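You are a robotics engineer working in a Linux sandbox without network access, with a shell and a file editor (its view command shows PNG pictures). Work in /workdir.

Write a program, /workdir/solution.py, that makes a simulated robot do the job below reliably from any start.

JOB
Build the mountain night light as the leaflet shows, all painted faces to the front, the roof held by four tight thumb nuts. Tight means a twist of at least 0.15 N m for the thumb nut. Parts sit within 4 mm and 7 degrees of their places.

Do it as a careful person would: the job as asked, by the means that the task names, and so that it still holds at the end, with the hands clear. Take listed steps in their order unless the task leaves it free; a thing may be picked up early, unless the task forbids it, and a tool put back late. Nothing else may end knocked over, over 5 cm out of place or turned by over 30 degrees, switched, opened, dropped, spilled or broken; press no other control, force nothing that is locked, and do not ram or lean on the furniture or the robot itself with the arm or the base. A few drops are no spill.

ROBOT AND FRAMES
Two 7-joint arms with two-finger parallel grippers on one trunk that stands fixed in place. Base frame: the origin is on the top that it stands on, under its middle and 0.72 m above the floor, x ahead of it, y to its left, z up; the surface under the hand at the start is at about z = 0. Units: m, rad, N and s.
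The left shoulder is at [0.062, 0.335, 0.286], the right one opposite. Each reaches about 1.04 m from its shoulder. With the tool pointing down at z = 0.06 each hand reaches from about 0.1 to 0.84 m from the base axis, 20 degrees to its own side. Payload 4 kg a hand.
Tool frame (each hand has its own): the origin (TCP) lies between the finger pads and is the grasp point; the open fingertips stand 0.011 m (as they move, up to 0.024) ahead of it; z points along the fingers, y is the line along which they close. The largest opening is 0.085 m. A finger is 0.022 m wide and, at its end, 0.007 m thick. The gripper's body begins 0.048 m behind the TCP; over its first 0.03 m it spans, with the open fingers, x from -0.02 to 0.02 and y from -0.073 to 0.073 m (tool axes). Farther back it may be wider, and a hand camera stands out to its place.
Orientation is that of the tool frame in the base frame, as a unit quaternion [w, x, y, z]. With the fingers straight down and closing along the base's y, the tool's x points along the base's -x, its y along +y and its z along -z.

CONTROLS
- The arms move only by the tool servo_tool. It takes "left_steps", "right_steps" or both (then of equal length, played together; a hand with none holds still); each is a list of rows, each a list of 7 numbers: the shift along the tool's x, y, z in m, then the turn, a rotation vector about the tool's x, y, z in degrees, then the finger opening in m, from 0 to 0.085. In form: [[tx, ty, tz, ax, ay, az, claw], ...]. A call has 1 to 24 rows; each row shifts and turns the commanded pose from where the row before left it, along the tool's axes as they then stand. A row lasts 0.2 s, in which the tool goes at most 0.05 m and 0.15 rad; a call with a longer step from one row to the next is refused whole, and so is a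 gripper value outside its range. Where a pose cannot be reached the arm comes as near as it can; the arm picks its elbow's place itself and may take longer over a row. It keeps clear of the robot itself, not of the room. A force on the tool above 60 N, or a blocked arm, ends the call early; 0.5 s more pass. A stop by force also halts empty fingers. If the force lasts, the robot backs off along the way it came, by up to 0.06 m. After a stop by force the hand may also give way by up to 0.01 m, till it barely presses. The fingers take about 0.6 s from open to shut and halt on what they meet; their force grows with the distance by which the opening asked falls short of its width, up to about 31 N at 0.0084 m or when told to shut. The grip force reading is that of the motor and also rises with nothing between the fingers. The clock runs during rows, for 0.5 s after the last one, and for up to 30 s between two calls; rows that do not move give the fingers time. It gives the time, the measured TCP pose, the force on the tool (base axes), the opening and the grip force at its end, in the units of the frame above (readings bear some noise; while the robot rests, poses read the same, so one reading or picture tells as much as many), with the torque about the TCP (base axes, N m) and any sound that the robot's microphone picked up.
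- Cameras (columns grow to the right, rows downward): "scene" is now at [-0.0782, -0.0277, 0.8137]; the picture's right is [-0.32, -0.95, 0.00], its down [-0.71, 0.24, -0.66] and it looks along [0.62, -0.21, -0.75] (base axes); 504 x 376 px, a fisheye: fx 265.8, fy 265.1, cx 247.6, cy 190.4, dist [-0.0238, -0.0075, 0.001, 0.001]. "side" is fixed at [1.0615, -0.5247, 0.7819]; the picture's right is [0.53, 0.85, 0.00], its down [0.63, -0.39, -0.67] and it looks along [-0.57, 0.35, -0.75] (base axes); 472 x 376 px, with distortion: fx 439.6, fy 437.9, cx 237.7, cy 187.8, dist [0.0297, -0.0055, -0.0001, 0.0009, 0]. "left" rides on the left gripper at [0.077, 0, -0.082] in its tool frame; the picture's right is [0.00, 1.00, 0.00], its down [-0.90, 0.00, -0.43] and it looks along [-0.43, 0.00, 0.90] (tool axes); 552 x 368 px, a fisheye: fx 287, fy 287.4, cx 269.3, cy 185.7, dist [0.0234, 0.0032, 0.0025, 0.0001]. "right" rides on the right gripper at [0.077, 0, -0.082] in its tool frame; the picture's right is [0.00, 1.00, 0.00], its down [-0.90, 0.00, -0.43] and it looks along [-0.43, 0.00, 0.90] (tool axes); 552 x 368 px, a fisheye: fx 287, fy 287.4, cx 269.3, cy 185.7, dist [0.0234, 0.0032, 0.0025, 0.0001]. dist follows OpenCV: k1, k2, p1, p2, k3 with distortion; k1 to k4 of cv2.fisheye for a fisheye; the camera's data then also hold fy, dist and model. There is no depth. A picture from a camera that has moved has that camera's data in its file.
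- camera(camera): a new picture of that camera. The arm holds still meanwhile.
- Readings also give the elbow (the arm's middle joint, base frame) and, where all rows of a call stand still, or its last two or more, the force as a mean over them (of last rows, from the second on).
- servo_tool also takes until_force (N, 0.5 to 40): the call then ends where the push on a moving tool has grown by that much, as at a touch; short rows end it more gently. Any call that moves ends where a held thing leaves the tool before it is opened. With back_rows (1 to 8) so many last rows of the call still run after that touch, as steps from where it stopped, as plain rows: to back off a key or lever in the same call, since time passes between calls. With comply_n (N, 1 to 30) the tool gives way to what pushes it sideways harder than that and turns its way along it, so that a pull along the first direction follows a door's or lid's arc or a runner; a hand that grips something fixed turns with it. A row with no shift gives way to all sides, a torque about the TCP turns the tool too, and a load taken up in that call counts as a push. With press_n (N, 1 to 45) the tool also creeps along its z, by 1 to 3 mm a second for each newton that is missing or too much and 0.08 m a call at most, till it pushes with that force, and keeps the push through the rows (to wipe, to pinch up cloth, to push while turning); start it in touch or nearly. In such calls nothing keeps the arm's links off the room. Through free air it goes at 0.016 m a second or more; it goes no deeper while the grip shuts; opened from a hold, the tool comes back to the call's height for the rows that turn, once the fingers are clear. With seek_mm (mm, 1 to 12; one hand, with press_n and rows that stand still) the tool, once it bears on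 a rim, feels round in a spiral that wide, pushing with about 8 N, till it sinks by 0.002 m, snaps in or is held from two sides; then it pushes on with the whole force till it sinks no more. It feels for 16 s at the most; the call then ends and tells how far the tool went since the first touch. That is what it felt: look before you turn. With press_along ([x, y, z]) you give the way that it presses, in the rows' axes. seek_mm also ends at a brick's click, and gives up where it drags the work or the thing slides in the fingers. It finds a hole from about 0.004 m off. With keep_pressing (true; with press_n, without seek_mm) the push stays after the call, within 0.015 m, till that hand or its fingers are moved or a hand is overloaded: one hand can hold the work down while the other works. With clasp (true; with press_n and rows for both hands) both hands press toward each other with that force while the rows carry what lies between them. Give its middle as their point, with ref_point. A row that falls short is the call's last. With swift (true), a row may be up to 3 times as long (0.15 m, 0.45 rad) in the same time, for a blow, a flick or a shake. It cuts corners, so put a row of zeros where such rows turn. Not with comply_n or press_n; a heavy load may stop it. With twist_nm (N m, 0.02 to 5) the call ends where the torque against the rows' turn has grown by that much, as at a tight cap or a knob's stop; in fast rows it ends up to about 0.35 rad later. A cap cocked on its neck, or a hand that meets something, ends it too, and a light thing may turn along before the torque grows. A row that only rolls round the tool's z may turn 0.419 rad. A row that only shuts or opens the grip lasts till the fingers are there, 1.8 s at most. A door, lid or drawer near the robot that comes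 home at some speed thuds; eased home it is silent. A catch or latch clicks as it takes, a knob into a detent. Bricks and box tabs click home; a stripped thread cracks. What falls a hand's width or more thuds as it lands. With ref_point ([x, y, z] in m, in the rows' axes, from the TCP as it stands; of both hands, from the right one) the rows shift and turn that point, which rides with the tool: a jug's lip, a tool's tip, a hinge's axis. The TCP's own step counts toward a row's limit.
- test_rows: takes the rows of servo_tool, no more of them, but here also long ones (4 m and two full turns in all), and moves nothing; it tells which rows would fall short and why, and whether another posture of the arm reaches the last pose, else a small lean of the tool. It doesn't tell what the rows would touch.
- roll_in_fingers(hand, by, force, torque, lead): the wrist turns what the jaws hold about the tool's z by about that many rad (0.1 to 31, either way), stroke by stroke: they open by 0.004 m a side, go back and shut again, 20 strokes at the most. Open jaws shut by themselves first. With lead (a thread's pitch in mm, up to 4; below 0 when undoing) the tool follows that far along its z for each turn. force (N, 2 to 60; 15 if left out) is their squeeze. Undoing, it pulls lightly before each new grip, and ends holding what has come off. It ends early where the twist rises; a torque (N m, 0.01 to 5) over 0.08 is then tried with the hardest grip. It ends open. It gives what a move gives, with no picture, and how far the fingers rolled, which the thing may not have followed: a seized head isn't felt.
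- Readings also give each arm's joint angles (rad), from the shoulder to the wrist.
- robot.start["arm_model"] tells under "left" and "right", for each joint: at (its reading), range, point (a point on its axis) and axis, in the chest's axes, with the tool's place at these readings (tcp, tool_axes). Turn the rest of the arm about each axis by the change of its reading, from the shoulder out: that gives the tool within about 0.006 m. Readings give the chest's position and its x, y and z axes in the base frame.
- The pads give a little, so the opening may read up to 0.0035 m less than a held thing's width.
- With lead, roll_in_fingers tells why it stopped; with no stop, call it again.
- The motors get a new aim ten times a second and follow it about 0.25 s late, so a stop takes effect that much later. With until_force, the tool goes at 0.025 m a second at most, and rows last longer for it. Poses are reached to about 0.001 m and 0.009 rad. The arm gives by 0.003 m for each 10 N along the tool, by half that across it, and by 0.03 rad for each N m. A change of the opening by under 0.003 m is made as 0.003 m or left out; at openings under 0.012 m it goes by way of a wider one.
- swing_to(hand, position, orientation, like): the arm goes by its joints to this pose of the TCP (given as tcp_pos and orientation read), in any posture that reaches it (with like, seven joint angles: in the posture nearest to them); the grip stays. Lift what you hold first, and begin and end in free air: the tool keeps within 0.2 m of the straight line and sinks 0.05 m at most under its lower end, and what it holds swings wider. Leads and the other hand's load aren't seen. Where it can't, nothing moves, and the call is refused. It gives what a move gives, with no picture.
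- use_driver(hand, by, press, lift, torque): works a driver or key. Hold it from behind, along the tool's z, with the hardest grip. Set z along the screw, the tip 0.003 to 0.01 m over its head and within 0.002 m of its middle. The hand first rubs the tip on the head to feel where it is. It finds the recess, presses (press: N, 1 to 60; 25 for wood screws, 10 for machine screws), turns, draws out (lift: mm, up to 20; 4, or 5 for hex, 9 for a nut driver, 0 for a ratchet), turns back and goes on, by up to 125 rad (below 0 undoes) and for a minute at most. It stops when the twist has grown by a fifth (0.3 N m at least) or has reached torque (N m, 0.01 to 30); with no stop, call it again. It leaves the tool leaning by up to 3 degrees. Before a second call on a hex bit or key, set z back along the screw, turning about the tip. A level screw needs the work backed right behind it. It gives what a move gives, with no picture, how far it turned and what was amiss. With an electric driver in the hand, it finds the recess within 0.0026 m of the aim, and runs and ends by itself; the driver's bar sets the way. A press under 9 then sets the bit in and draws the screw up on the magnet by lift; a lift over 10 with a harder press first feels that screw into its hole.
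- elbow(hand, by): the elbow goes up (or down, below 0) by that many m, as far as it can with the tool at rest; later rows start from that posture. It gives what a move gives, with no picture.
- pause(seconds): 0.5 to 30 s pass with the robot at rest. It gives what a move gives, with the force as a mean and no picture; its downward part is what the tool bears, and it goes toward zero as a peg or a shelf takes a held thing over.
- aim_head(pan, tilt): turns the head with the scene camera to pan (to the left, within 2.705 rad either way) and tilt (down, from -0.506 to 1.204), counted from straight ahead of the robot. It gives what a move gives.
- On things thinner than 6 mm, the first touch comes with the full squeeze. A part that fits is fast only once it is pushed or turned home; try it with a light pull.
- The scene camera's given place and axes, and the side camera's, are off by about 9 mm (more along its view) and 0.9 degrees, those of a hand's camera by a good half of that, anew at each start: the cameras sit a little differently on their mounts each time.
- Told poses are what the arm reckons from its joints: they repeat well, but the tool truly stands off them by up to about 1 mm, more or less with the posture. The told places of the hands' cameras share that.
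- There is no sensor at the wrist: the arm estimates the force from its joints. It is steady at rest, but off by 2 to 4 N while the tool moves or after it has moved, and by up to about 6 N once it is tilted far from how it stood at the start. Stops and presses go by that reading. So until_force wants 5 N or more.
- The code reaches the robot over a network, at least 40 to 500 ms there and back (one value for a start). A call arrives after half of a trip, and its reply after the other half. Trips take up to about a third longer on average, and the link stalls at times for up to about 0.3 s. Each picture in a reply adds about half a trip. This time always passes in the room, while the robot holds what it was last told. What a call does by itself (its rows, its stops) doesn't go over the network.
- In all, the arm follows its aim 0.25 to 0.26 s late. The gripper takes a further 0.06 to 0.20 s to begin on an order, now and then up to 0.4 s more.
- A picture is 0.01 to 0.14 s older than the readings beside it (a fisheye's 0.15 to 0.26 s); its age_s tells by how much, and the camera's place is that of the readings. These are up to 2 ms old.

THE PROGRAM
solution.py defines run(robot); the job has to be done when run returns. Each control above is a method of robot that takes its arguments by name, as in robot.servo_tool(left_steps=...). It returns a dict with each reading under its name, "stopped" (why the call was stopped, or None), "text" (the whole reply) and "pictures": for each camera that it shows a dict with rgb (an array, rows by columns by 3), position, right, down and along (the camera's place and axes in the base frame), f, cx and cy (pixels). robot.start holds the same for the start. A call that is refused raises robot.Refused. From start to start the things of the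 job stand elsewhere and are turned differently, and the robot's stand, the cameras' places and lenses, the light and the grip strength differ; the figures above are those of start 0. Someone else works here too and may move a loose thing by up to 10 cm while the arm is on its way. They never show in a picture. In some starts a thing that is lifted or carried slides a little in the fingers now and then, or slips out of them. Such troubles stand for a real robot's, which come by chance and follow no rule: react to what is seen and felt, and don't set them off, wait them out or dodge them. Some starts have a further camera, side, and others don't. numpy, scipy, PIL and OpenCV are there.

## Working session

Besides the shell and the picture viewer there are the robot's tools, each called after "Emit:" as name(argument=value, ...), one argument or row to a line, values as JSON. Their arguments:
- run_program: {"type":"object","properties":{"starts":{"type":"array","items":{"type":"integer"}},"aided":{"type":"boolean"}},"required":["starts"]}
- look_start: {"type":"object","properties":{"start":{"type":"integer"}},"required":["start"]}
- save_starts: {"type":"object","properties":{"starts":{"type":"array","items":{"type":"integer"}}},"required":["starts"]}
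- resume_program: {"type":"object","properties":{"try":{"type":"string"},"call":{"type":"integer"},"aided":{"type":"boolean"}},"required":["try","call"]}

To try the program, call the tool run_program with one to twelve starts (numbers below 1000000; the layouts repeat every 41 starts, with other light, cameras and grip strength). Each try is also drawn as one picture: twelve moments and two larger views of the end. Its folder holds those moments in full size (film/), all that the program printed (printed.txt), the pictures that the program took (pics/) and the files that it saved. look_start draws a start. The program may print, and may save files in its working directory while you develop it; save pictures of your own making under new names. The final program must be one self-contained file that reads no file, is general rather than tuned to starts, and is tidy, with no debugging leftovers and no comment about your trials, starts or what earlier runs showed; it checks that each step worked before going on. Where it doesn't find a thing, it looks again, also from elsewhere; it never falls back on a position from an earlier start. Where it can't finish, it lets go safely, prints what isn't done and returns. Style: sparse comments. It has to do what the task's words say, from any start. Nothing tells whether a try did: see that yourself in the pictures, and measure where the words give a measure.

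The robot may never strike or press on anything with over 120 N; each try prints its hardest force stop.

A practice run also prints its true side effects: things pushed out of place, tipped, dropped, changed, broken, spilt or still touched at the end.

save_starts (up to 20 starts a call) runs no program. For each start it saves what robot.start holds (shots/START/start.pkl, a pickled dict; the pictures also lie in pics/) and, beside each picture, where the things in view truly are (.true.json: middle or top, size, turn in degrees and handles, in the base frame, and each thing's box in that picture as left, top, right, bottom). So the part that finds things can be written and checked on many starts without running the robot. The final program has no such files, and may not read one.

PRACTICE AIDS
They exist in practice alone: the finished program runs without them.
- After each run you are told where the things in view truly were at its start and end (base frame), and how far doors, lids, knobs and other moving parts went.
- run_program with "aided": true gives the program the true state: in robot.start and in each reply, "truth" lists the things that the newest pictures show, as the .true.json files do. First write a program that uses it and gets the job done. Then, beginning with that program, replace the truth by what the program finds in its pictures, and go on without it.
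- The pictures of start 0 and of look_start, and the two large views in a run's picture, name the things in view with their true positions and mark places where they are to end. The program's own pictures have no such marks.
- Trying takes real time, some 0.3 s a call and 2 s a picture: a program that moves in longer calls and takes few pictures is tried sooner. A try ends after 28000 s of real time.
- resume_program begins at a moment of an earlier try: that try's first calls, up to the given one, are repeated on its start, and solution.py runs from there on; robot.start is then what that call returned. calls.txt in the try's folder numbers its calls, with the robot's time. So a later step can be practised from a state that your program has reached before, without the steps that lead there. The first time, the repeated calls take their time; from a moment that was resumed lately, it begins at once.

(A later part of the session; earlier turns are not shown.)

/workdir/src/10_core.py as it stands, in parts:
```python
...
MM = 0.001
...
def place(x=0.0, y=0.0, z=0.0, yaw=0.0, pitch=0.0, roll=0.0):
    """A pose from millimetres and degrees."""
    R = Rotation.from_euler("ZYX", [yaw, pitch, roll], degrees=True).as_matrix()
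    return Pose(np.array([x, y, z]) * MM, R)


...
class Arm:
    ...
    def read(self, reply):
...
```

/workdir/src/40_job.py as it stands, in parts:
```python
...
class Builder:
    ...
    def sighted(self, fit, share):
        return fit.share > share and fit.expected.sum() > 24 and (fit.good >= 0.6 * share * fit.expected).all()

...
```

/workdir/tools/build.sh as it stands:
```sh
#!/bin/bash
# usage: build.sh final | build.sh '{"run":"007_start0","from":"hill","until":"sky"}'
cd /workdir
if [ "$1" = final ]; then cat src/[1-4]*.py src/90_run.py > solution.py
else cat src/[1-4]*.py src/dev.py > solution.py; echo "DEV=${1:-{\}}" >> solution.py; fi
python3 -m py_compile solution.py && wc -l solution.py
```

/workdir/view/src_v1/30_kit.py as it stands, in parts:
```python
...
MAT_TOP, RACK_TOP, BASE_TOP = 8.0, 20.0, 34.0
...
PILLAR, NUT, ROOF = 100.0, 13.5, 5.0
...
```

```bash
cd /workdir; cat src/10_core.py src/20_vision.py
```

```text
"""Builds the mountain night light in the leaflet's order."""
import cv2
import numpy as np
from scipy.ndimage import map_coordinates, maximum_filter
from scipy.optimize import least_squares
from scipy.spatial.transform import Rotation

MM = 0.001


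class Trouble(Exception):
    """A step did not work."""


class Dropped(Trouble):
    """A part has left the fingers."""


class Pose:
    def __init__(self, p=(0, 0, 0), R=None):
        self.p = np.array(p, float)
        self.R = np.eye(3) if R is None else np.array(R, float)

    def __mul__(self, other):
        return Pose(self.p + self.R @ other.p, self.R @ other.R)

    def __call__(self, points):
        return np.asarray(points, float) @ self.R.T + self.p

    def inv(self):
        return Pose(-self.R.T @ self.p, self.R.T)

    def raised(self, millimetres):
        return Pose(self.p + [0, 0, millimetres * MM], self.R)

    def at_height(self, z):
        return Pose([self.p[0], self.p[1], z], self.R)

    @property
    def yaw(self):
        return float(np.degrees(np.arctan2(self.R[1, 0], self.R[0, 0])))


def rotvec(R):
    return Rotation.from_matrix(R).as_rotvec()


def place(x=0.0, y=0.0, z=0.0, yaw=0.0, pitch=0.0, roll=0.0):
    """A pose from millimetres and degrees."""
    R = Rotation.from_euler("ZYX", [yaw, pitch, roll], degrees=True).as_matrix()
    return Pose(np.array([x, y, z]) * MM, R)


def nudge(v):
    """A small motion: three shifts in millimetres and a rotation vector in degrees."""
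    return Pose(np.array(v[:3]) * MM, Rotation.from_rotvec(v[3:], degrees=True).as_matrix())


def apart(a, b):
    """The distance in millimetres and the angle in degrees between two poses."""
    return np.linalg.norm(a.p - b.p) / MM, np.degrees(np.linalg.norm(rotvec(a.R.T @ b.R)))


def wrap(angle, period=360.0):
    return (angle + period / 2) % period - period / 2


DOWN = place(roll=180)
TIP = 24.3
WRIST = np.array([0, 0, -0.3095])
NEAREST, FARTHEST = 0.26, 0.72
LENS = Pose([0.077, 0, -0.082], np.array([[0, 1, 0], [-0.9026, 0, -0.4304], [-0.4304, 0, 0.9026]]).T)


class Arm:
    """One arm. Rows are relative to the commanded pose, so that pose is tracked as `aim`."""

    def __init__(self, robot, side):
        self.robot, self.side = robot, side
        model = robot.start["arm_model"][side]
        self.shoulder = np.add(robot.start["chest position"], model["point"][1])
        self.sense = np.sign(np.dot(model["axis"][6], model["tool_axes"][2]))
        self.read(robot.start)
        self.aim, self.claw = self.pose, 0.085
        self.mount = None
        self.holding = None

    def read(self, reply):
        get = lambda name: reply[f"{self.side}_{name}"]
        w, x, y, z = get("orientation")
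        self.pose = Pose(get("tcp_pos"), Rotation.from_quat([x, y, z, w]).as_matrix())
        self.force = np.array(get("wrist_force"))
        self.joints = np.array(get("joint angles"))
        self.width = get("gripper_width") / MM
        self.reply = reply
        return reply

    def heed(self, shift=0.5, turn=0.2):
        """Draws the aim toward the measured pose, which scatters round the commanded one."""
        off = Rotation.from_rotvec(turn * rotvec(self.aim.R.T @ self.pose.R))
        self.aim = Pose(self.aim.p + shift * (self.pose.p - self.aim.p), self.aim.R @ off.as_matrix())

    def strain(self, pose):
        """By how many millimetres a pose lies outside the arm's easy reach."""
        span = np.linalg.norm(pose(WRIST) - self.shoulder)
        return max(NEAREST - span, span - FARTHEST, 0.0) / MM

    def within_reach(self, pose):
        way = pose(WRIST) - self.shoulder
        span = np.clip(np.linalg.norm(way), NEAREST, FARTHEST)
        stretch = np.sqrt(span ** 2 - way[2] ** 2) / np.hypot(*way[:2]) - 1
        return Pose(pose.p + way * [stretch, stretch, 0], pose.R)

    def turn_to(self, goal):
        """The turn about the vertical to a goal, the way round that the wrist allows, and the wrist's angle there."""
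        here, there = (np.degrees(np.arctan2(*(pose(WRIST) - self.shoulder)[1::-1])) for pose in (self.aim, goal))
        turn = wrap(goal.yaw - self.aim.yaw)
        joint = np.degrees(self.joints[6]) - self.sense * (turn - wrap(there - here))
        return turn + self.sense * (joint - wrap(joint)), wrap(joint)

    def rows_to(self, goal, step=40.0, turn=8.0):
        start = self.aim
        spin = rotvec(start.R.T @ goal.R)
        distance, angle = apart(start, goal)
        n = max(1, int(np.ceil(max(distance / step, angle / turn) - 1e-6)))
        rows = []
        for i in range(n):
            R = start.R @ Rotation.from_rotvec(spin * i / n).as_matrix()
            rows.append([*(R.T @ (goal.p - start.p) / n), *np.degrees(spin / n), self.claw])
        self.aim = goal
        return rows

    def send(self, rows, **options):
        """Plays rows and tells whether the touch or twist that was asked for ended them."""
        stopped = ""
        for i in range(0, len(rows), 24):
            steps = [[float(v) for v in row] for row in rows[i:i + 24]]
            reply = self.read(self.robot.servo_tool(**{f"{self.side}_steps": steps}, **options))
            stopped = reply["stopped"] or ("a pose is out of reach" if "out of reach" in reply["text"] else "")
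            if stopped:
                self.heed(1.0, 0.0 if "as was asked" in stopped else 1.0)
                break
        if self.holding and self.width < self.holding - 2.5:
            self.holding = None
            raise Dropped("it slipped out of the fingers")
        if stopped and "asked" not in stopped:
            raise Trouble(stopped)
        return bool(stopped)

    def move(self, *goals, step=40.0, turn=8.0):
        self.send([row for goal in goals for row in self.rows_to(goal, step, turn)])
        self.heed()

    def feel(self, goal, force, step=1.0):
        """Goes toward a pose and tells whether the tool met something."""
        return self.send(self.rows_to(goal, step), until_force=force)

    def travel(self, goal, height):
        """Rises to `height` millimetres, crosses over to a pose and comes down to it."""
        start = self.within_reach(self.aim.at_height(max(height * MM, self.aim.p[2])))
        end = self.within_reach(goal.at_height(max(height * MM, goal.p[2])))
        turn = self.turn_to(end)[0]
        lean = rotvec((place(yaw=turn).R @ start.R).T @ end.R)
        way = [Pose(start.p + (end.p - start.p) * s,
                    place(yaw=turn * s).R @ start.R @ Rotation.from_rotvec(lean * s).as_matrix())
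               for s in np.linspace(0, 1, 2 + int(abs(turn) / 90))]
        way = [self.aim, *way, goal]
        self.move(*[b for a, b in zip(way, way[1:]) if max(apart(a, b)) > 0.01] or [goal])

    def jaws(self, opening):
        self.holding = None
        self.claw = opening * MM
        self.send([[0, 0, 0, 0, 0, 0, self.claw]] * 3)

    def look(self):
        self.read(self.robot.pause(seconds=0.5))
        shot = Shot(self.robot.camera(camera=self.side)["pictures"][self.side], self.mount or Pose(), self.width)
        self.pose = shot.tool
        self.heed(0.5, 0.3)
        return shot


WARM = (1.0, 0.0, -0.6)
LIGHT = (0.5, 0.4, 0.1)
BLUE = (0.0, 0.2, 0.8)


def unit(v):
    return v / np.maximum(np.linalg.norm(v, axis=-1, keepdims=True), 1e-12)


class Box:
    """Something that hides what lies behind it; its corners are in millimetres."""

    def __init__(self, pose, low, high):
        self.pose, self.low, self.high = pose, np.array(low) * MM, np.array(high) * MM

    def hides(self, eye, points):
        back = self.pose.inv()
        start = back(eye)
        way = back(points) - start
        way[abs(way) < 1e-12] = 1e-12
        a, b = (self.low - start) / way, (self.high - start) / way
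        enter, leave = np.minimum(a, b).max(1), np.maximum(a, b).min(1)
        return (enter < leave) & (enter < 1) & (leave > 0)


class Shot:
    """A picture from a hand camera, whose true place differs from the told one by `mount`."""

    def __init__(self, picture, mount, opening):
        axes = Rotation.from_matrix(np.array([picture["right"], picture["down"], picture["along"]]).T)
        self.told = Pose(picture["position"], axes.as_matrix())
        self.eye = self.told * mount
        self.tool = self.told * Pose(LENS.p, Rotation.from_matrix(LENS.R).as_matrix()).inv()
        self.rgb = np.asarray(picture["rgb"], np.float32)
        self.focal = np.array([picture["f"], picture.get("fy", picture["f"])])
        self.centre = np.array([picture["cx"], picture["cy"]])
        self.dist = np.array(picture.get("dist", np.zeros(4)), float)
        self.opening = opening
        self.channels = {}
        self.blockers = self.fingers()

    def fingers(self):
        half = self.opening / 2
        tip = 11.0 + 57.15 * (np.sqrt(1 - ((half - 5.7) / 57.15) ** 2) - 0.762)
        boxes = [Box(self.tool, (-22, -76, -80), (22, 76, -40))]
        for side in (self.tool, self.tool * place(yaw=180)):
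            boxes += [Box(side, (-12.5, half - 1, tip - 40), (12.5, half + 15, tip + 1.5)),
                      Box(side, (-21, half - 1, -60), (21, half + 34, tip - 36)),
                      Box(side, (-15, half + 20, -60), (15, 76, tip - 46))]
        return boxes

    def channel(self, mix):
        if mix not in self.channels:
            self.channels[mix] = self.rgb @ np.array(mix, np.float32)
        return self.channels[mix]

    def project(self, points, eye=None):
        eye = eye or self.eye
        q = (points - eye.p) @ eye.R
        r = np.hypot(q[..., 0], q[..., 1])
        theta = np.arctan2(r, q[..., 2])
        t, k = theta * theta, self.dist
        scale = theta * (1 + t * (k[0] + t * (k[1] + t * (k[2] + t * k[3])))) / np.maximum(r, 1e-12)
        return q[..., :2] * scale[..., None] * self.focal + self.centre

    def sees(self, points, blockers=()):
        uv = self.project(points)
        height, width = self.rgb.shape[:2]
        ok = (uv > 4).all(1) & (uv < [width - 5, height - 5]).all(1)
        for box in [*self.blockers, *blockers]:
            ok &= ~box.hides(self.eye.p, points)
        return ok

    def sample(self, mix, uv):
        return map_coordinates(self.channel(mix), [uv[..., 1], uv[..., 0]], order=1, mode="nearest")

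    def colours(self, points):
        uv = self.project(points)
        return np.stack([self.sample(tuple(row), uv) for row in np.eye(3)], -1)


class Edges:
    """Points on a thing's edges, with the direction along each edge and the one in which `mix` grows."""

    def __init__(self, mix, points, along, up, reach):
        self.mix, self.points, self.along, self.up, self.reach = mix, points, along, up, reach


def rectangle(mix, x, y, z, length, width, dark=False, spacing=2.0, margin=1.3):
    points, along, up = [], [], []
    for normal, depth, span in (((1, 0), length, width), ((-1, 0), length, width),
                                ((0, 1), width, length), ((0, -1), width, length)):
        n = np.array([*normal, 0.0])
        t = np.array([-n[1], n[0], 0.0])
        count = max(2, int((span - 2 * margin) / spacing))
        for s in np.linspace(margin - span / 2, span / 2 - margin, count):
            points.append(np.array([x, y, z]) + n * depth / 2 + t * s)
            along.append(t)
            up.append(n if dark else -n)
    return Edges(mix, np.array(points) * MM, np.array(along), np.array(up), min(length, width))


def circle(mix, x, y, z, diameter, dark=False, count=24):
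    a = np.arange(count) * 2 * np.pi / count
    n = np.c_[np.cos(a), np.sin(a), 0 * a]
    points = np.array([x, y, z]) + n * diameter / 2
    return Edges(mix, points * MM, np.c_[-n[:, 1], n[:, 0], 0 * a], n if dark else -n, diameter)


class Match:
    """Where the edges of a model were found in one shot."""

    def __init__(self, shot, model, pose, reach, blockers=(), contrast=9.0):
        self.shot = shot
        parts = []
        for index, edges in enumerate(model):
            world = pose(edges.points)
            seen = shot.sees(world, blockers)
            if not seen.any():
                continue
            world = world[seen]
            uv = shot.project(world)
            along = unit(shot.project(world + edges.along[seen] @ pose.R.T * 1e-4) - uv)
            up = shot.project(world + edges.up[seen] @ pose.R.T * 1e-4) - uv
            normal = np.c_[along[:, 1], -along[:, 0]]
            normal *= np.sign((normal * up).sum(1))[:, None]
            steps = np.arange(-reach - 1.25, reach + 1.3, 0.25)
            line = uv[:, None] + normal[:, None] * steps[None, :, None]
            profile = sum(shot.sample(edges.mix, line + d * along[:, None]) for d in (-0.7, 0.0, 0.7)) / 3
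            rise, offsets = profile[:, 6:] - profile[:, :-6], steps[3:-3]
            peak = (rise * np.exp(-0.5 * (offsets / (1.2 * reach)) ** 2)).argmax(1).clip(2, len(offsets) - 3)
            row = np.arange(len(peak))
            for _ in range(2):
                peak = (peak + np.sign(rise[row, peak + 1] - rise[row, peak - 1]).astype(int)
                        * (np.maximum(rise[row, peak + 1], rise[row, peak - 1]) > rise[row, peak])
                        ).clip(2, len(offsets) - 3)
            a, b, c = rise[row, peak - 2], rise[row, peak], rise[row, peak + 2]
            offset = offsets[peak] + 0.5 * np.clip(0.5 * (a - c) / np.minimum(a - 2 * b + c, -1e-6), -1, 1)
            found = (b > contrast) & (abs(offset) < reach - 0.1)
            parts.append((edges.points[seen], uv + normal * offset[:, None], normal, found, np.full(len(uv), index)))
        if not parts:
            parts = [(np.zeros((0, 3)), np.zeros((0, 2)), np.zeros((0, 2)), np.zeros(0, bool), np.zeros(0, int))]
        points, uv, normal, found, group = (np.concatenate(column) for column in zip(*parts))
        self.expected = np.bincount(group, minlength=len(model))
        self.points, self.uv, self.normal, self.group = points[found], uv[found], normal[found], group[found]

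    def errors(self, pose, eye=None):
        return ((self.shot.project(pose(self.points), eye) - self.uv) * self.normal).sum(1)


class Fit:
    """The pose that lays a model on its edges. `freedom` is the doubt about each of nudge()'s six numbers."""

    def __init__(self, shots, model, guess, freedom, blockers=(), reaches=(4, 2.5, 1.8)):
        free = np.flatnonzero(freedom)
        doubt = np.array(freedom, float)[free]
        x = np.zeros(len(free) + len(model))

        def pose_of(x):
            v = np.zeros(6)
            v[free] = x[:len(free)]
            return guess * nudge(v)

        def errors(x):
            pose = pose_of(x)
            return np.concatenate([m.errors(pose) - x[len(free):][m.group] for m in matches])

        for reach in reaches:
            matches = [Match(shot, model, pose_of(x), reach, blockers) for shot in shots]
            for _ in range(3):
                e = errors(x)
                weight = 1 / (1 + (e / (0.25 * reach)) ** 2) / 0.4 ** 2
                slope = np.array([(errors(x + d) - e) / 0.01 for d in np.eye(len(x))[:len(free)] * 0.01]).T
                groups = np.concatenate([m.group for m in matches])
                J = np.c_[slope.reshape(len(e), len(free)), -np.eye(len(model))[groups]]
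                prior = np.r_[doubt, np.full(len(model), 0.15)] ** -2.0
                normal = J.T @ (J * weight[:, None]) + np.diag(prior)
                x = x - np.linalg.solve(normal, J.T @ (weight * e) + prior * x)
        self.pose, self.matches = pose_of(x), matches
        self.spread = np.zeros(6)
        self.spread[free] = np.sqrt(np.diag(np.linalg.inv(normal)))[:len(free)]
        self.good = np.bincount(groups[abs(errors(x)) < 0.8], minlength=len(model))
        self.expected = sum(m.expected for m in matches)
        self.share = self.good.sum() / max(self.expected.sum(), 1)


def candidates(shots, model, around, radius, yaws, count=3, blockers=(), cell=1.5):
    """The best upright poses of a model within `radius` mm of `around`, by the slopes of its level edges."""
    size = max(np.linalg.norm(edges.points[:, :2], axis=1).max() for edges in model) / MM
    border = int(size / cell) + 3
    half = int(radius / cell) + border
    ticks = np.arange(-half, half + 1) * cell * MM
    x, y = np.meshgrid(ticks, ticks)
    layers = {}
    for edges in model:
        layers.setdefault((edges.mix, round(edges.points[0, 2], 4)), []).append(edges)
    slopes = {}
    for mix, z in layers:
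        points = around(np.c_[x.ravel(), y.ravel(), np.full(x.size, z)])
        total, seen = np.zeros((2, *x.shape), np.float32), np.zeros(x.shape, np.float32)
        for shot in shots:
            visible = shot.sees(points, blockers).reshape(x.shape)
            flat = cv2.GaussianBlur(shot.sample(mix, shot.project(points)).reshape(x.shape), (0, 0), 0.7)
            slope = np.array([cv2.Sobel(flat, cv2.CV_32F, 1, 0), cv2.Sobel(flat, cv2.CV_32F, 0, 1)]) / 8
            total += slope / (np.hypot(*slope) + 5.0) * visible
            seen += visible
        slopes[mix, z] = total / np.maximum(seen, max(1.0, len(shots) / 2))
    scores = []
    for yaw in yaws:
        R = place(yaw=yaw).R
        score = 0
        for key, group in layers.items():
            spot = np.rint(np.concatenate([e.points for e in group]) @ R.T / (cell * MM)).astype(int) + border
            up = np.concatenate([e.up for e in group]) @ R.T
            for axis in (0, 1):
                kernel = np.zeros((2 * border + 1,) * 2, np.float32)
                np.add.at(kernel, (spot[:, 1], spot[:, 0]), up[:, axis])
                score = score + cv2.matchTemplate(slopes[key][axis], kernel, cv2.TM_CCORR)
        scores.append(score / sum(len(edges.points) for edges in model))
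    best, which = np.max(scores, 0), np.argmax(scores, 0)
    peaks = np.argwhere(best == maximum_filter(best, size=int(8 / cell) * 2 + 1))
    peaks = sorted(peaks, key=lambda ij: -best[ij[0], ij[1]])[:count]
    middle = half - border
    return [(best[i, j], around * place((j - middle) * cell, (i - middle) * cell, 0, yaws[which[i, j]]))
            for i, j in peaks]


def calibrate(shots, model, guesses, height):
    """Finds the camera's place on its mount and the model's pose from shots taken with the wrist turned."""
    start = place(*guesses[0].p[:2] / MM, height, guesses[0].yaw)
    doubt = np.r_[6, 6, 6, 0.6, 0.6, 0.6, 50, 50, 0.5, 10, 0.5, np.tile([0.3] * 3 + [0.05] * 3, len(shots))]

    def unpack(x):
        mount = nudge(x[:6])
        eyes = [shot.told * mount * nudge(v) for shot, v in zip(shots, x[11:].reshape(-1, 6))]
        return mount, start * place(*x[6:10]), eyes

    def residuals(x):
        _, pose, eyes = unpack(x)
        return np.concatenate([(m.errors(pose, eye) - x[10]) / 0.4 for m, eye in zip(matches, eyes)] + [x / doubt])

    matches = [Match(shot, model, guess, 2.0) for shot, guess in zip(shots, guesses)]
    x = least_squares(residuals, np.zeros(len(doubt)), x_scale=doubt, max_nfev=6).x
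    for _ in range(2):
        _, pose, eyes = unpack(x)
        for shot, eye in zip(shots, eyes):
            shot.eye = eye
        matches = [Match(shot, model, pose, 1.8) for shot in shots]
        x = least_squares(residuals, x, x_scale=doubt, loss="soft_l1", max_nfev=8).x
    mount, pose, _ = unpack(x)
    for shot in shots:
        shot.eye = shot.told * mount
    return mount, pose, float(np.median(abs(residuals(x)))) * 0.4
```

```bash
cd /workdir; cat src/30_kit.py
```

```text
# The kit, in millimetres. Each thing's frame has x along its length, y to the back and z up.
MAT_TOP, RACK_TOP, BASE_TOP = 8.0, 20.0, 34.0
TAB, SHEET = 12.0, 4.0
ROD_TOP = 116.0
PILLAR, NUT, ROOF = 100.0, 14.0, 5.0
RODS = [(-78, 58), (78, 58), (-78, -58), (78, -58)]
SLOTS = {"title plate": (0, -60, 50, 3.6), "pine": (-42, -39, 11, 3.6), "tent": (0, -39, 16, 3.6),
         "cabin": (40, -39, 20, 3.6), "forest": (0, -18, 62, 3.6), "hill": (0, 2, 74, 3.6),
         "mountain": (0, 22, 86, 3.6), "light bar": (0, 40.5, 90.5, 15.4), "sky": (0, 59, 98, 3.6),
         "left screen": (-78, 0, 3.6, 56), "right screen": (78, 0, 3.6, 56)}


def base_model(filled=(), rim=True):
    slots = [rectangle(LIGHT, x, y, 0, a, b, dark=True) for name, (x, y, a, b) in SLOTS.items() if name not in filled]
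    return slots + ([rectangle(WARM, 0, 0, 0, 180, 140, spacing=3.0, margin=4.0)] if rim else [])


class Thing:
    """Something that is found by the edges on its top. It looks the same after a turn of `symmetry` degrees."""

    def __init__(self, name, model, top, symmetry, pose=None):
        self.name, self.model, self.top, self.symmetry, self.pose = name, model, top, symmetry, pose
        self.load = {}

    def blockers(self, pose):
        return [Box(pose * place_, low, high) for place_, low, high in self.load.values()]


def grip(x=0.0, z=0.0, lean=0.0, yaw=0.0):
    """The tool's pose on a part, with the fingertips at x, z. A positive lean raises the camera."""
    return place(x, 0, z, yaw, -lean) * DOWN * place(z=-TIP)


LEANS = (0, 4, -4, 8, -8, 12, -12, 16, 20)


def grips(x, z, leans=LEANS, yaws=(0, 180)):
    return [grip(x, z, lean, yaw) for yaw in yaws for lean in leans]


class Sheet:
    """A part with a tab. Its frame lies in the middle of its shoulder."""

    def __init__(self, name, rack, stall, outline, holds):
        self.name, self.rack, self.stall = name, rack, place(*stall)
        self.outline, self.holds = np.array(outline, float), holds
        x, y, length, width = SLOTS[name]
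        self.slot = place(x, y, yaw=0 if length > width else 90)
        half, self.height = self.outline.max(0)
        self.box = (-half, -SHEET, -TAB), (half, SHEET, self.height)


SCREEN = [(-45, 98), (45, 98)]
SHEETS = {sheet.name: sheet for sheet in (
    Sheet("title plate", "panel rack", (0, -113), [(-50, 16), (50, 16)],
          [grip(side * x, z, lean, yaw) for side, yaw in ((1, 0), (-1, 180))
           for x, z, lean in ((18, 5.5, 13), (26, 6, 16), (32, 6, 18), (38, 6.5, 22))]),
    Sheet("pine", "figure rack", (-60, 0), [(-9, 10), (0, 42), (9, 10)], grips(0, 18, (-4, 4, -6, 6))),
    Sheet("tent", "figure rack", (-2, 0), [(-14, 4), (0, 30), (14, 4)], grips(0, 14, (4, -4))),
    Sheet("cabin", "figure rack", (58, 0), [(-12, 19), (0, 31), (12, 19)], grips(0, 16, (6, -6, 8, -8))),
    Sheet("forest", "panel rack", (0, -76), [(-64, 16), (-62, 16), (-51, 46), (-41, 16), (-31, 38), (-23, 16),
                                             (41, 16), (50, 42), (59, 16), (64, 16)],
          grips(-21, 6, (0, 4, -4)) + [grip(-22 - lean / 5, 7 + lean / 10, lean, 180) for lean in (8, 12, 16, 20, 24)]),
    Sheet("hill", "panel rack", (0, -39), [(-64, 24), (-42, 38), (-16, 30), (30, 56), (64, 30)], grips(15, 30)),
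    Sheet("mountain", "panel rack", (0, -2), [(-64, 45), (-26, 80), (4, 53), (25, 63), (64, 35)], grips(-24, 58)),
    Sheet("sky", "panel rack", (0, 35), [(-64, 98), (64, 98)], grips(0, 72)),
    Sheet("left screen", "panel rack", (0, 74), SCREEN, grips(0, 72)),
    Sheet("right screen", "panel rack", (0, 113), SCREEN, grips(0, 72)))}


def new_things():
    holes = [circle(WARM, x, y, 0, 7.2, dark=True, count=12) for x, y in RODS]
    lights = [circle(BLUE, x, 0, 0, 6, dark=True, count=10) for x in (-34, -17, 0, 17, 34)]
    things = {thing.name: thing for thing in (
        Thing("base", base_model(), BASE_TOP, 360),
        Thing("panel rack", [rectangle(WARM, 0, 0, 0, 130.5, 256, spacing=3.0, margin=3.0)], RACK_TOP, 180),
        Thing("figure rack", [rectangle(WARM, 0, 0, 0, 164, 28, margin=2.0)], RACK_TOP, 180),
        Thing("light bar", [rectangle(BLUE, 0, 0, 0, 89.5, 15, margin=2.5), *lights], MAT_TOP + 26, 180),
        Thing("pillar", [circle(LIGHT, 0, 0, 0, 7.0, dark=True, count=16), circle(WARM, 0, 0, 0, 16)],
              MAT_TOP + PILLAR, 0),
        Thing("roof", [rectangle(WARM, 0, 0, 0, 180, 140, spacing=3.0, margin=4.0), *holes,
                       rectangle(LIGHT, 0, 0, 22, 70, 14, margin=3.0)], RACK_TOP + ROOF, 180),
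        Thing("nut", [circle(WARM, 0, 0, 0, 6.8, dark=True, count=16), circle(WARM, 0, 0, 0, 22.4, count=32)],
              MAT_TOP + NUT, 0))}
    for sheet in SHEETS.values():
        things[sheet.rack].load[sheet.name] = (sheet.stall, *sheet.box)
    return things


HAND = (((-20, -44, -80), (20, 44, -14)), ((-14, -67, -95), (14, 67, -45)), ((-38, -40, -250), (38, 40, -90)),
        ((37, -19, -135), (97, 19, -80)), ((-56, -25, -135), (-37, 25, -80)))


def gap(tool, points):
    """The least distance in millimetres between some points and the hand behind its fingers."""
    points = tool.inv()(points) / MM
    return min(np.linalg.norm(points - np.clip(points, low, high), axis=1).min() for low, high in HAND)


def post(x, y, top, radius):
    """Points on an upright cylinder."""
    return np.array([(x + radius * np.cos(a), y + radius * np.sin(a), z)
                     for a in np.arange(8) * np.pi / 4 for z in np.arange(top, 20, -8.0)]) * MM
```

```bash
cd /workdir; cat src/40_job.py; cat src/dev.py
```

```text
TRAVEL = 200.0
SIGHT = Pose(LENS.p).inv()
PECKS = [(0, 0), (0, 0), (0.7, 0), (-0.7, 0), (0, 0.7), (0, -0.7), (0.7, 0.7), (-0.7, -0.7), (0.7, -0.7), (-0.7, 0.7),
         (1.5, 0), (-1.5, 0)]


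class Builder:
    def __init__(self, robot):
        self.robot = robot
        self.things = new_things()
        self.base = self.things["base"]
        self.arm, self.idle = Arm(robot, "right"), Arm(robot, "left")
        self.held = None
        self.survey = []
        self.spots = {}
        self.posts = [post(*rod, ROD_TOP, 3) for rod in RODS]

    # Looking

    def park(self, arm):
        arm.travel(Pose([0.3, 0.56 * np.sign(arm.shoulder[1]), 0.4], arm.aim.R), 400)

    def look_at(self, spot, height, leans=LEANS):
        """A picture from `height` millimetres over a spot, with the hand heading as the spot does."""
        poses = [spot * place(z=height, pitch=-lean) * DOWN * SIGHT for lean in leans]
        pose = min((pose.at_height(max(pose.p[2], TRAVEL * MM)) for pose in poses), key=self.arm.strain)
        self.arm.travel(self.arm.within_reach(pose), TRAVEL)
        return self.arm.look()

    def find_base(self):
        for x, y, yaw in ((480, -100, 0), (420, -250, 0), (420, 20, 30), (340, -100, 0), (600, -120, 0)):
            spot = place(x, y, BASE_TOP, yaw)
            shot = self.look_at(spot, 400, (15, 20, 25))
            for _, guess in candidates([shot], self.base.model, spot, 220, np.arange(0, 360, 3.0)):
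                fit = Fit([shot], self.base.model, guess, (4, 4, 6, 1, 1, 3))
                if fit.share > 0.7 and fit.expected.sum() > 400:
                    self.base.pose = place(*fit.pose.p[:2] / MM, BASE_TOP, fit.pose.yaw)
                    return
        raise Trouble("the base is not in sight")

    def calibrate(self):
        middle = self.base.pose.yaw + self.arm.sense * self.arm.turn_to(self.base.pose * DOWN)[1]
        shots, guesses = [], []
        for yaw, lean, swing, height in ((0, 0, -14, 290), (-90, 10, -10, 250), (-45, -12, -30, 250),
                                         (45, 20, 10, 250), (90, 10, -10, 250)):
            spot = place(*self.base.pose.p / MM, middle + yaw)
            shot = self.look_at(spot * place(-height * np.tan(np.radians(swing))), height, (lean,))
            for _, guess in candidates([shot], self.base.model, self.base.pose, 130, np.arange(-45, 46, 3.0), 1):
                fit = Fit([shot], self.base.model, guess, (4, 4, 6, 1, 1, 3))
                if fit.share > 0.6:
                    shots.append(shot)
                    guesses.append(fit.pose)
        if len(shots) < 4:
            raise Trouble("the base was seen too seldom to place the camera")
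        mount, pose, error = calibrate(shots, self.base.model, guesses, BASE_TOP)
        log("calibrated", self.arm.side, len(shots), error, show(mount), show(pose))
        if error > 0.25:
            raise Trouble("the pictures of the base disagree")
        self.arm.mount, self.base.pose = mount, pose

    def prepare(self):
        self.park(self.idle)
        self.find_base()
        corners = [self.base.pose * place(x, y) * grip() for x in (-260, 300) for y in (-130, 110)]
        if sum(map(self.idle.strain, corners)) < sum(map(self.arm.strain, corners)):
            self.park(self.arm)
            self.arm, self.idle = self.idle, self.arm
            self.arm.travel(self.arm.within_reach((self.base.pose * DOWN).at_height(0.36)), 360)
        self.calibrate()

    def look_round(self, turn):
        """Pictures of the whole mat, from other places at each turn."""
        x, y = ((0, -20), (-40, -90), (40, 50))[turn % 3]
        self.survey = [self.look_at(self.base.pose * place(along + x, y), 330, (15, 20, 25))
                       for along in (-210, -30, 130, 270)]
        self.spots = {}

    def sighted(self, fit, share):
        return fit.share > share and fit.expected.sum() > 24 and (fit.good >= 0.6 * share * fit.expected).all()

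    def search(self, thing):
        """The places where the survey seems to show a thing, the likeliest first."""
        yaws = np.arange(-thing.symmetry / 2, thing.symmetry / 2, 3.0) if thing.symmetry else [0.0]
        around, found = self.base.pose.at_height(thing.top * MM), []
        for score, guess in candidates(self.survey, thing.model, around, 420, yaws, 3 if thing.symmetry else 10):
            fit = Fit(self.survey, thing.model, guess, (3, 3, 0, 0, 0, 3 * bool(thing.symmetry)), thing.blockers(guess))
            x, y, _ = (self.base.pose.inv() * fit.pose).p / MM
            log("  search", thing.name, score, show(self.base.pose.inv() * fit.pose), fit.share, fit.good, fit.expected)
            if self.sighted(fit, 0.45) and (abs(x) > 95 or abs(y) > 75):
                found.append((-fit.share if thing.symmetry else np.hypot(x, y), len(found), fit.pose))
        return [pose for _, _, pose in sorted(found)]

    def refit(self, thing, shot, share=0.6):
        """Corrects a thing's pose by a picture and tells whether the thing is there."""
        blockers = thing.blockers(thing.pose)
        if self.held:
            blockers.append(Box(shot.tool * self.held[0].inv(), *self.held[1]))
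        fit = Fit([shot], thing.model, thing.pose, (2, 2, 0.3, 0, 0, 1.0 * bool(thing.symmetry)), blockers)
        log("  refit", thing.name, show(thing.pose.inv() * fit.pose), fit.share, fit.expected.sum(), fit.spread)
        if fit.share < share or fit.expected.sum() < 30:
            return False
        shift, turn = apart(thing.pose, fit.pose)
        if thing is self.base and shift < 1.0 and turn < 0.5:
            fit = Fit([shot], thing.model, thing.pose, (0.12, 0.12, 0.1, 0, 0, 0.03), blockers, (2.5, 1.8))
        thing.pose = fit.pose
        return bool(thing.symmetry) or self.sighted(fit, share)

    def locate(self, thing, over=Pose(), height=270):
        """Finds a thing with a look from straight above, and looks round for it if it is not where expected."""
        for turn in range(4):
            if thing.pose is not None and self.refit(thing, self.look_at(thing.pose * over, height)):
                return
            if thing.name not in self.spots and self.survey:
                self.spots[thing.name] = self.search(thing)
            while self.spots.get(thing.name):
                thing.pose = self.spots[thing.name].pop(0)
                if self.refit(thing, self.look_at(thing.pose * over, height)):
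                    return
            thing.pose = None
            if turn < 3:
                self.look_round(turn)
        raise Trouble(f"the {thing.name} is not in sight")

    # Handling

    def choose(self, holds, *poses):
        """The grip with which the arm reaches a part's poses most easily and keeps clear of what is built."""
        arm, points = self.arm, self.base.pose(np.vstack(self.posts))

        def cost(hold):
            tools = [pose * hold for pose in poses]
            twist = max(abs(arm.turn_to(tool)[1]) for tool in tools)
            room = min(gap(tool, points) for tool in tools)
            return max(map(arm.strain, tools)) + 3 * max(0.0, 6 - room) + 100 * (room < 1) + max(0.0, twist - 160) / 10

        hold = min(holds, key=cost)
        log("  chose", show(hold), cost(hold))
        if cost(hold) > 60:
            raise Trouble("the hand cannot get at it")
        return hold

    def take(self, source, hold, box, width, opening, clear):
        """Grips a part, lifts it free and gives the tool's pose on it."""
        arm, pose = self.arm, source * hold
        arm.claw = opening * MM
        arm.travel(pose.raised(clear + 8), TRAVEL)
        arm.move(pose.raised(clear))
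        if arm.feel(pose, 9, step=5):
            raise Trouble("the fingers met something")
        arm.jaws(0)
        log("  gripped", show(pose.inv() * arm.pose), arm.width, arm.reply[f"{arm.side}_grasp_force"], arm.force)
        if abs(arm.width - width) > 1.5:
            arm.jaws(opening)
            raise Trouble("the fingers did not close on it")
        arm.holding = arm.width
        arm.heed()
        x, _, z = (source.inv() * arm.pose).p - hold.p
        tilt = rotvec(hold.R.T @ source.R.T @ arm.pose.R)[1]
        hold = Pose(hold.p + [x, 0, z], hold.R) * place(pitch=np.degrees(tilt))
        self.held = hold, box
        log("  reference", arm.look() and "")
        arm.move(arm.aim.raised(24), step=8)
        return hold

    def let_go(self, opening, rise):
        self.arm.jaws(opening)
        self.held = None
        self.arm.move(self.arm.aim.raised(rise), step=10)

    def height_over(self, seat):
        return (self.arm.pose.p[2] - seat.p[2]) / MM

    def bring(self, seat, hold, hang, depth):
        """Carries the held part over its seat on the base and gives the tool's pose with the part home."""
        arm = self.arm
        height = BASE_TOP + ROD_TOP + 15 + hang + hold.p[2] / MM
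        arm.travel((self.base.pose * seat * hold).at_height(height * MM), height)
        if not self.refit(self.base, arm.look()):
            raise Trouble("the base is not where it was")
        hover = (self.base.pose * seat * hold).raised(depth + 12)
        if arm.aim.p[2] > hover.p[2] + 20 * MM:
            arm.move(hover, step=20)
            self.refit(self.base, arm.look())
        return self.base.pose * seat * hold

    def enter(self, seat, depth):
        """Lowers the held part past a rim that it would meet `depth` mm over its seat; gives the seat as felt."""
        arm = self.arm
        arm.move(seat.raised(depth + 6), step=5)
        for x, y in PECKS:
            goal = Pose(seat.p + self.base.pose.R @ [x * MM, y * MM, 0], seat.R)
            arm.move(goal.raised(depth + 2), step=4)
            log("  before", (arm.pose.p - seat.p) / MM @ self.base.pose.R)
            stopped = arm.feel(goal.raised(depth - 6), 5)
            log("  entry", stopped, (arm.pose.p - seat.p) / MM @ self.base.pose.R, show(seat.inv() * arm.pose)[3:], arm.force)
            if self.height_over(seat) < depth - 3:
                return goal
            arm.move(arm.aim.raised(3))
        raise Trouble("it does not go in")

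    def set_down(self, seat):
        arm = self.arm
        for force in (6, 9, 12):
            stopped = arm.feel(seat.raised(-3), force)
            log("  home", stopped, (arm.pose.p - seat.p) / MM @ self.base.pose.R, show(seat.inv() * arm.pose)[3:], arm.force)
            if self.height_over(seat) < 1.5:
                return
        raise Trouble("it does not go home")

    def fill(self, name, seat, box):
        self.base.load[name] = (seat, *box)
        self.base.model = base_model(self.base.load)

    def set_sheet(self, name):
        sheet, arm = SHEETS[name], self.arm
        rack = self.things[sheet.rack]
        self.locate(rack, place(45, np.clip(sheet.stall.p[1] / MM, -70, 70)))
        slot = sheet.slot
        if "screen" in name:
            slot = min((slot, slot * place(yaw=180)), key=lambda s: abs(arm.turn_to(self.base.pose * s * DOWN)[1]))
        hold = self.choose(sheet.holds, rack.pose * sheet.stall, self.base.pose * slot)
        above = sheet.height + TIP - hold.p[2] / MM
        hold = self.take(rack.pose * sheet.stall, hold, sheet.box, SHEET, 14, above + 10)
        del rack.load[name]
        self.set_down(self.enter(self.bring(slot, hold, TAB, TAB), TAB))
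        self.let_go(12, above + 10)
        self.fill(name, slot, sheet.box)

    def set_bar(self):
        bar, arm = self.things["light bar"], self.arm
        x, y, _, _ = SLOTS["light bar"]
        slot = place(x, y - 7.7, -0.5, roll=-16) * place(0, 7.5, 26)
        self.locate(bar, place(20))
        hold = self.choose([grip(8, -9, lean) for lean in (8, 12)], bar.pose, self.base.pose * slot)
        hold = self.take(bar.pose, hold, ((-45, -8, -26), (45, 8, 0)), 15, 26, 22)
        self.bring(place(y=25) * slot, hold, 30, 0)
        seat = self.base.pose * slot * hold
        arm.move(seat.raised(9), step=5)
        stopped = arm.feel(seat.raised(-2), 5)
        log("  entry", stopped, (arm.pose.p - seat.p) / MM @ self.base.pose.R, show(seat.inv() * arm.pose)[3:], arm.force)
        arm.jaws(arm.width + 4)
        self.held = None
        arm.move(arm.aim * place(z=-16), step=3)
        self.fill("light bar", place(x, y), ((-45, -8, 0), (45, 8, 18)))
        arm.move(arm.aim * place(z=-70), step=20)
        self.refit(self.base, self.look_at(self.base.pose * place(40, y), 260))

    def set_pillar(self, rod):
        pillar, arm = self.things["pillar"], self.arm
        seat, box = place(*rod, PILLAR), ((-8, -8, -PILLAR), (8, 8, 0))
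        pillar.pose = None
        self.locate(pillar, height=190)
        hold = self.choose(grips(0, -18, yaws=(0,)), pillar.pose, pillar.pose.raised(30), self.base.pose * seat.raised(35))
        hold = self.take(pillar.pose, hold, box, 16, 28, 28)
        goal = self.enter(self.bring(seat, hold, PILLAR, ROD_TOP), ROD_TOP)
        stopped = arm.feel(goal.raised(23), 8, step=5)
        log("  down", stopped, (arm.pose.p - goal.p) / MM @ self.base.pose.R, arm.force)
        self.let_go(26, 20)
        self.fill(rod, seat, box)

    def set_roof(self):
        roof, arm = self.things["roof"], self.arm
        seat = place(z=PILLAR + ROOF)
        self.refit(self.base, self.look_at(self.base.pose * place(60), 290))
        self.locate(roof, place(60))
        hold = self.choose(grips(0, 5, yaws=(0,)), roof.pose, roof.pose.raised(150), self.base.pose * seat.raised(20))
        hold = self.take(roof.pose, hold, ((-90, -70, -ROOF), (90, 70, 0)), 14, 26, 27)
        goal = self.base.pose * seat * hold
        arm.travel(goal.raised(32), goal.p[2] / MM + 32)
        shot = arm.look()
        fit = Fit([shot], roof.model, shot.tool * hold.inv(), (2, 2, 2, 2, 2, 2))
        log("  in hand", show(hold * shot.tool.inv() * fit.pose), fit.share, fit.good, fit.expected, fit.spread)
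        self.set_down(self.enter(goal, ROD_TOP - PILLAR))
        self.let_go(26, 30)
        roof.pose = self.base.pose * seat
        self.posts.append(np.array([(x, y, seat.p[2] / MM - z) for x in range(-90, 91, 10)
                                    for y in range(-70, 71, 10) for z in (0, 30, 60)]) * MM)
        self.refit(roof, self.look_at(roof.pose * place(60), 190))

    def take_nut(self):
        """Takes up a loose nut with the tool along its axis, by way of a nearer spot if it lies too far off."""
        nut, arm = self.things["nut"], self.arm
        box = (-12, -12, -NUT), (12, 12, 0)
        upright = grips(0, 2.5 - NUT, (0,), (0, 45, -45, 90, -90))
        nut.pose = None
        self.locate(nut)
        if arm.strain(nut.pose * upright[0]) > 0:
            heading = np.degrees(np.arctan2(*(nut.pose.p - arm.shoulder)[1::-1]))
            nut.pose = place(*nut.pose.p / MM, heading)
            near = place(*self.base.pose(np.array([145, -60, MAT_TOP + NUT - BASE_TOP]) * MM) / MM, heading)
            near = place(*self.free.p / MM, heading)
            hold = self.choose(grips(0, 4.5 - NUT, (8, 12, 16, 20), (0,)), nut.pose)
            hold = self.take(nut.pose, hold, box, 22.7, 36, 20)
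            arm.move((near * hold).raised(24))
            arm.move((near * hold).raised(3), step=5)
            self.set_down(near * hold)
            self.let_go(36, 24)
            nut.pose = near
            self.locate(nut)
        self.free = nut.pose
        return self.take(nut.pose, self.choose(upright, nut.pose), box, 22.7, 36, 20)

    def set_nut(self, rod):
        roof, arm = self.things["roof"], self.arm
        hold = self.take_nut()
        goal = roof.pose * place(*rod, NUT) * hold
        arm.travel(goal.raised(40), TRAVEL)
        if not self.refit(roof, arm.look()):
            raise Trouble("the roof is not where it was")
        goal = roof.pose * place(*rod, NUT) * hold
        arm.move(goal.raised(20), step=5)
        arm.move(goal.raised(14), step=5)
        self.screw(goal, hold, rod)

    def steps(self):
        yield "prepare", self.prepare
        for name in ("title plate", "pine", "tent", "cabin", "forest", "hill", "mountain"):
            yield name, lambda: self.set_sheet(name)
        yield "light bar", self.set_bar
        for name in ("sky", "left screen", "right screen"):
            yield name, lambda: self.set_sheet(name)
        for i, rod in enumerate(RODS):
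            yield f"pillar {i + 1}", lambda: self.set_pillar(rod)
        yield "roof", self.set_roof
        for i, rod in enumerate(RODS):
            yield f"nut {i + 1}", lambda: self.set_nut(rod)


# ---- development hooks ----
import pickle, json, time, os, traceback
np.set_printoptions(suppress=True, precision=2, linewidth=170)
def show(p): return np.r_[p.p*1000,Rotation.from_matrix(p.R).as_euler('ZYX',degrees=True)].round(2)
SPY=None
LOGF=None
def log(*a):
    global LOGF
    LOGF=LOGF or open('log.txt','w')
    print(f"[{SPY.n} {SPY.t:.0f}s]" if SPY else "", *[round(float(v),2) if isinstance(v,(float,np.floating)) else v for v in a], file=LOGF, flush=True)
class Spy:
    def __init__(s,robot,n=0):
        s.r=robot; s.n=n; s.t=robot.start['t']; s.start=robot.start; s.Refused=robot.Refused; s.trace=open('trace.txt','w')
    def __getattr__(s,name):
        f=getattr(s.r,name)
        def call(**k):
            r=f(**k); s.n+=1; s.t=r.get('t',s.t)
            if name=='roll_in_fingers': s.last_stop=r.get('stopped')
            o={a:(len(b) if a.endswith('steps') else b) for a,b in k.items()}
            side='left' if 'left_steps' in k or k.get('hand')=='left' else 'right' if 'right_steps' in k or k.get('hand')=='right' else getattr(s,'side','right')
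            s.side=side
            notes=[l for l in r['text'].split('\n') if not l.startswith(('left_','right_','chest','head pan','t:'))]
            print(s.n,s.t,name,o,*[r.get(side+'_'+q) for q in ('tcp_pos','wrist_force','torque','gripper_width','grasp_force','joint angles')],r.get('stopped'),notes if name!='camera' else '',file=s.trace,flush=True)
            if r.get('truth') and name=='camera': print('    truth',[(t['name'],t['centre'],t['yaw'],t['tilt']) for t in r['truth']],file=s.trace,flush=True)
            return r
        return call
def dump_state(b,name):
    d=dict(b.__dict__); d.pop('robot'); arms={}
    for k,v in list(d.items()):
        if isinstance(v,Arm):
            a=dict(v.__dict__); a.pop('robot'); a['reply']=None; arms[k]=a; d.pop(k)
    for s in d.get('survey',[]): s.channels={}
    def enc(o):
        if type(o).__name__ in ('Pose','Thing','Edges','Box','Shot','Sheet','Part'): return {'__c':type(o).__name__,'id':id(o),'d':enc(o.__dict__)}
        if isinstance(o,dict): return {k:enc(v) for k,v in o.items()}
        if isinstance(o,(list,tuple)): return type(o)(enc(v) for v in o)
        return o
    pickle.dump((enc(d),enc(arms),SPY.n),open(f'state_{name.replace(" ","_")}.pkl','wb'))
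def load_state(b,path):
    seen={}
    def dec(o):
        if isinstance(o,dict) and '__c' in o:
            if o['id'] not in seen:
                x=object.__new__(globals()[o['__c']]); seen[o['id']]=x; x.__dict__.update(dec(o['d']))
            return seen[o['id']]
        if isinstance(o,dict): return {k:dec(v) for k,v in o.items()}
        if isinstance(o,(list,tuple)): return type(o)(dec(v) for v in o)
        return o
    d,arms,n=pickle.load(open(path,'rb')); d=dec(d); arms=dec(arms)
    fresh=new_things()
    b.__dict__.update(d)
    if 'posts' not in d: b.survey=[]; b.spots={}
    for k,t in b.things.items():
        if k in fresh and k!='base': t.model,t.top=fresh[k].model,fresh[k].top
    for k,a in arms.items():
        arm=Arm(b.robot,a['side']); arm.mount,arm.aim,arm.claw=a['mount'],a['aim'],a['claw']; arm.holding=a.get('holding'); setattr(b,k,arm)
    return n
def nut_height(b,goal,hold,shot):
    P=goal*hold.inv(); P=P.raised(b.height_over(goal)); shot.blockers=[]
    m=b.things['nut'].model[:1]
    f=Fit([shot],m,P,(0,2,6,0,0,0),(),(10,4,2))
    return round((f.pose.p[2]-(goal*hold.inv()).p[2])/MM,2),round((P.inv()*f.pose).p[1]/MM,2),int(f.good[0])
def screw(b,goal,hold,rod):
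    arm=b.arm; index=RODS.index(rod)
    def say(tag,look=False):
        h=nut_height(b,goal,hold,arm.look()) if look else ''
        log('  ',tag,(arm.pose.p-goal.p)/MM@b.base.pose.R,'F',arm.force,'T',arm.reply.get(arm.side+'_torque'),'w',arm.width,'j7',arm.joints[6],h,arm.reply.get('stopped') or '',arm.reply.get('heard') or '')
    def roll(deg,sink=0,**k):
        n=int(np.ceil(abs(deg)/23)); arm.aim=arm.aim*place(z=sink,yaw=deg)
        st=arm.send([[0,0,sink*MM/n,0,0,deg/n,arm.claw]]*n,**k)
        return st
    say('above',True)
    j=arm.joints[6]*arm.sense
    back=np.degrees(2.6-j)
    roll(-back); arm.heed(); say('wound back',True)
    at=Pose(goal.p,arm.aim.R)
    arm.move(at.raised(14)); say('again')
    st=arm.feel(at.raised(-2),5); say(f'touch {st}',True)
    if index==0:
        arm.move(arm.aim.raised(-0.7)); say('pressed')
        for i in range(3):
            roll(100,0.28); say('turned')
        say('end',True)
        arm.jaws(31); say('opened',True)
        for k in range(3):
            roll(-300); arm.heed(); arm.jaws(0); say('regripped')
            st=roll(300,0.83,twist_nm=0.25); say('stroke')
            arm.jaws(31); say('opened',True)
    for i in range(4):
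        arm.read(b.robot.roll_in_fingers(hand=arm.side,by=15,force=15,torque=0.22,lead=1)); r=arm.reply
        log('   roll_in_fingers',{k:v for k,v in r.items() if not k.startswith(("left_","right_","chest","head","text","truth"))})
        arm.claw=arm.width*MM; arm.heed(1,1); arm.holding=None; say('rolled',True)
        if r['stopped'] or r['fingers rolled']<12: break
    b.let_go(36,30); b.refit(b.things['roof'],arm.look())
Builder.screw=screw
def run(robot):
    global SPY
    t0=time.time(); cfg=DEV
    SPY=Spy(robot); b=Builder(SPY); skip=cfg.get('from')
    if skip: SPY.n=load_state(b,f"/workdir/runs/{cfg['run']}/state_{skip.replace(' ','_')}.pkl")
    try:
        for name,step in b.steps():
            if skip and name!=skip: continue
            skip=None
            if cfg.get('only') and not name.startswith(tuple(cfg['only'])): continue
            if name==cfg.get('until'): dump_state(b,name); log('STOP before',name); break
            dump_state(b,name); log('==',name); step()
            if name=='prepare' and cfg.get('experiment'): globals()[cfg['experiment']](b)
    except Exception: log(traceback.format_exc()); print(traceback.format_exc()[-300:])
    log('real',time.time()-t0)
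```

```bash
cd /workdir; python3 - <<'E'
import re
p='src/40_job.py'; s=open(p).read()
s=s.replace("""            if self.sighted(fit, 0.45) and (abs(x) > 95 or abs(y) > 75):
                found.append((-fit.share if thing.symmetry else np.hypot(x, y), len(found), fit.pose))
        return [pose for _, _, pose in sorted(found)]
""","""            if self.sighted(fit, 0.55) and (abs(x) > 95 or abs(y) > 75):
                alike = not thing.symmetry and fit.share > 0.82
                found.append(((-1, np.hypot(x, y)) if alike else (-fit.share, 0), fit.pose))
        return [pose for _, pose in sorted(found, key=lambda entry: entry[0])]
""")
s=s.replace("""            near = place(*self.base.pose(np.array([145, -60, MAT_TOP + NUT - BASE_TOP]) * MM) / MM, heading)
""","")
open(p,'w').write(s)
E
tools/build.sh '{"run":"008_start10","from":"nut 1","until":"nut 3"}'; ls runs | tail -20; tail -5 runs/008_start10/calls.txt; sed -n 195,200p runs/008_start10/calls.txt
```

```text
981 solution.py
003_start0
004_start0
005_start0
006_start0
006_start3
007_start14
007_start19
007_start2
007_start27
007_start39
007_start7
008_start10
008_start19
008_start2
008_start3
008_start37
334 585.9 s camera
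335 587.7 s servo_tool
336 589.1 s servo_tool
337 590.3 s pause
338 590.5 s camera
195 296.9 s servo_tool
196 298.2 s servo_tool
197 299.4 s pause
198 299.7 s camera
199 302.1 s servo_tool
200 303.3 s pause
```

Emit:
resume_program(
  try="008_start10",
  call=198,
)

```text
start 10: the program ran to its end; ended at 536 s after 86 calls; force stops 0; side effects: light nut1 is still touched; picture: runs/009_start10/film.png
truly, at the start (base frame, m): night light base middle [0.527, -0.16, 0.079], turned 5.0 degrees; title plate middle [0.299, -0.301, 0.022], turned 5.0 degrees; tent figure middle [0.539, -0.286, 0.029], turned 5.0 degrees; pine figure middle [0.481, -0.291, 0.035], turned 5.0 degrees; cabin figure middle [0.599, -0.281, 0.03], turned 5.0 degrees; forest panel middle [0.296, -0.264, 0.037], turned 5.0 degrees; hill panel middle [0.292, -0.227, 0.042], turned 5.0 degrees; mountain panel middle [0.289, -0.19, 0.054], turned 5.0 degrees; sky panel middle [0.286, -0.153, 0.063], turned 5.0 degrees; side screen middle [0.282, -0.115, 0.063], turned 5.0 degrees; side screen middle [0.279, -0.076, 0.063], turned 5.0 degrees; light bar middle [0.517, -0.045, 0.021], turned 5.0 degrees; night light roof middle [0.741, -0.083, 0.034], turned 5.0 degrees; corner pillar middle [0.682, -0.203, 0.058], turned 5.0 degrees; corner pillar middle [0.73, -0.198, 0.058], turned 5.0 degrees; corner pillar middle [0.777, -0.194, 0.058], turned 5.0 degrees
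truly, at the end (base frame, m): night light base middle [0.527, -0.152, 0.079], turned 3.0 degrees; title plate middle [0.299, -0.301, 0.022], turned 5.0 degrees; tent figure middle [0.539, -0.286, 0.029], turned 5.0 degrees; pine figure middle [0.481, -0.291, 0.035], turned 5.0 degrees; cabin figure middle [0.599, -0.281, 0.03], turned 5.0 degrees; forest panel middle [0.296, -0.264, 0.037], turned 5.0 degrees; hill panel middle [0.293, -0.227, 0.042], turned 5.0 degrees; mountain panel middle [0.289, -0.19, 0.054], turned 5.0 degrees; sky panel middle [0.286, -0.154, 0.063], turned 5.0 degrees; side screen middle [0.282, -0.115, 0.063], turned 5.0 degrees; side screen middle [0.279, -0.076, 0.063], turned 5.0 degrees; light bar middle [0.517, -0.045, 0.021], turned 5.0 degrees; night light roof middle [0.527, -0.152, 0.148], turned 2.0 degrees; corner pillar middle [0.446, -0.097, 0.084], turned 5.0 degrees; corner pillar middle [0.602, -0.091, 0.084], turned 5.0 degrees; corner pillar middle [0.452, -0.213, 0.084], turned 3.0 degrees
   ~~~~^^
  File "solution.py", line 868, in <lambda>
    yield f"nut {i + 1}", lambda: self.set_nut(rod)
                                  ~~~~~~~~~~~~^^^^^
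  File "solution.py", line 851, in set_nut
    raise Trouble("the roof is not where it was")
<run_path>.Trouble: the roof is not where it was
```

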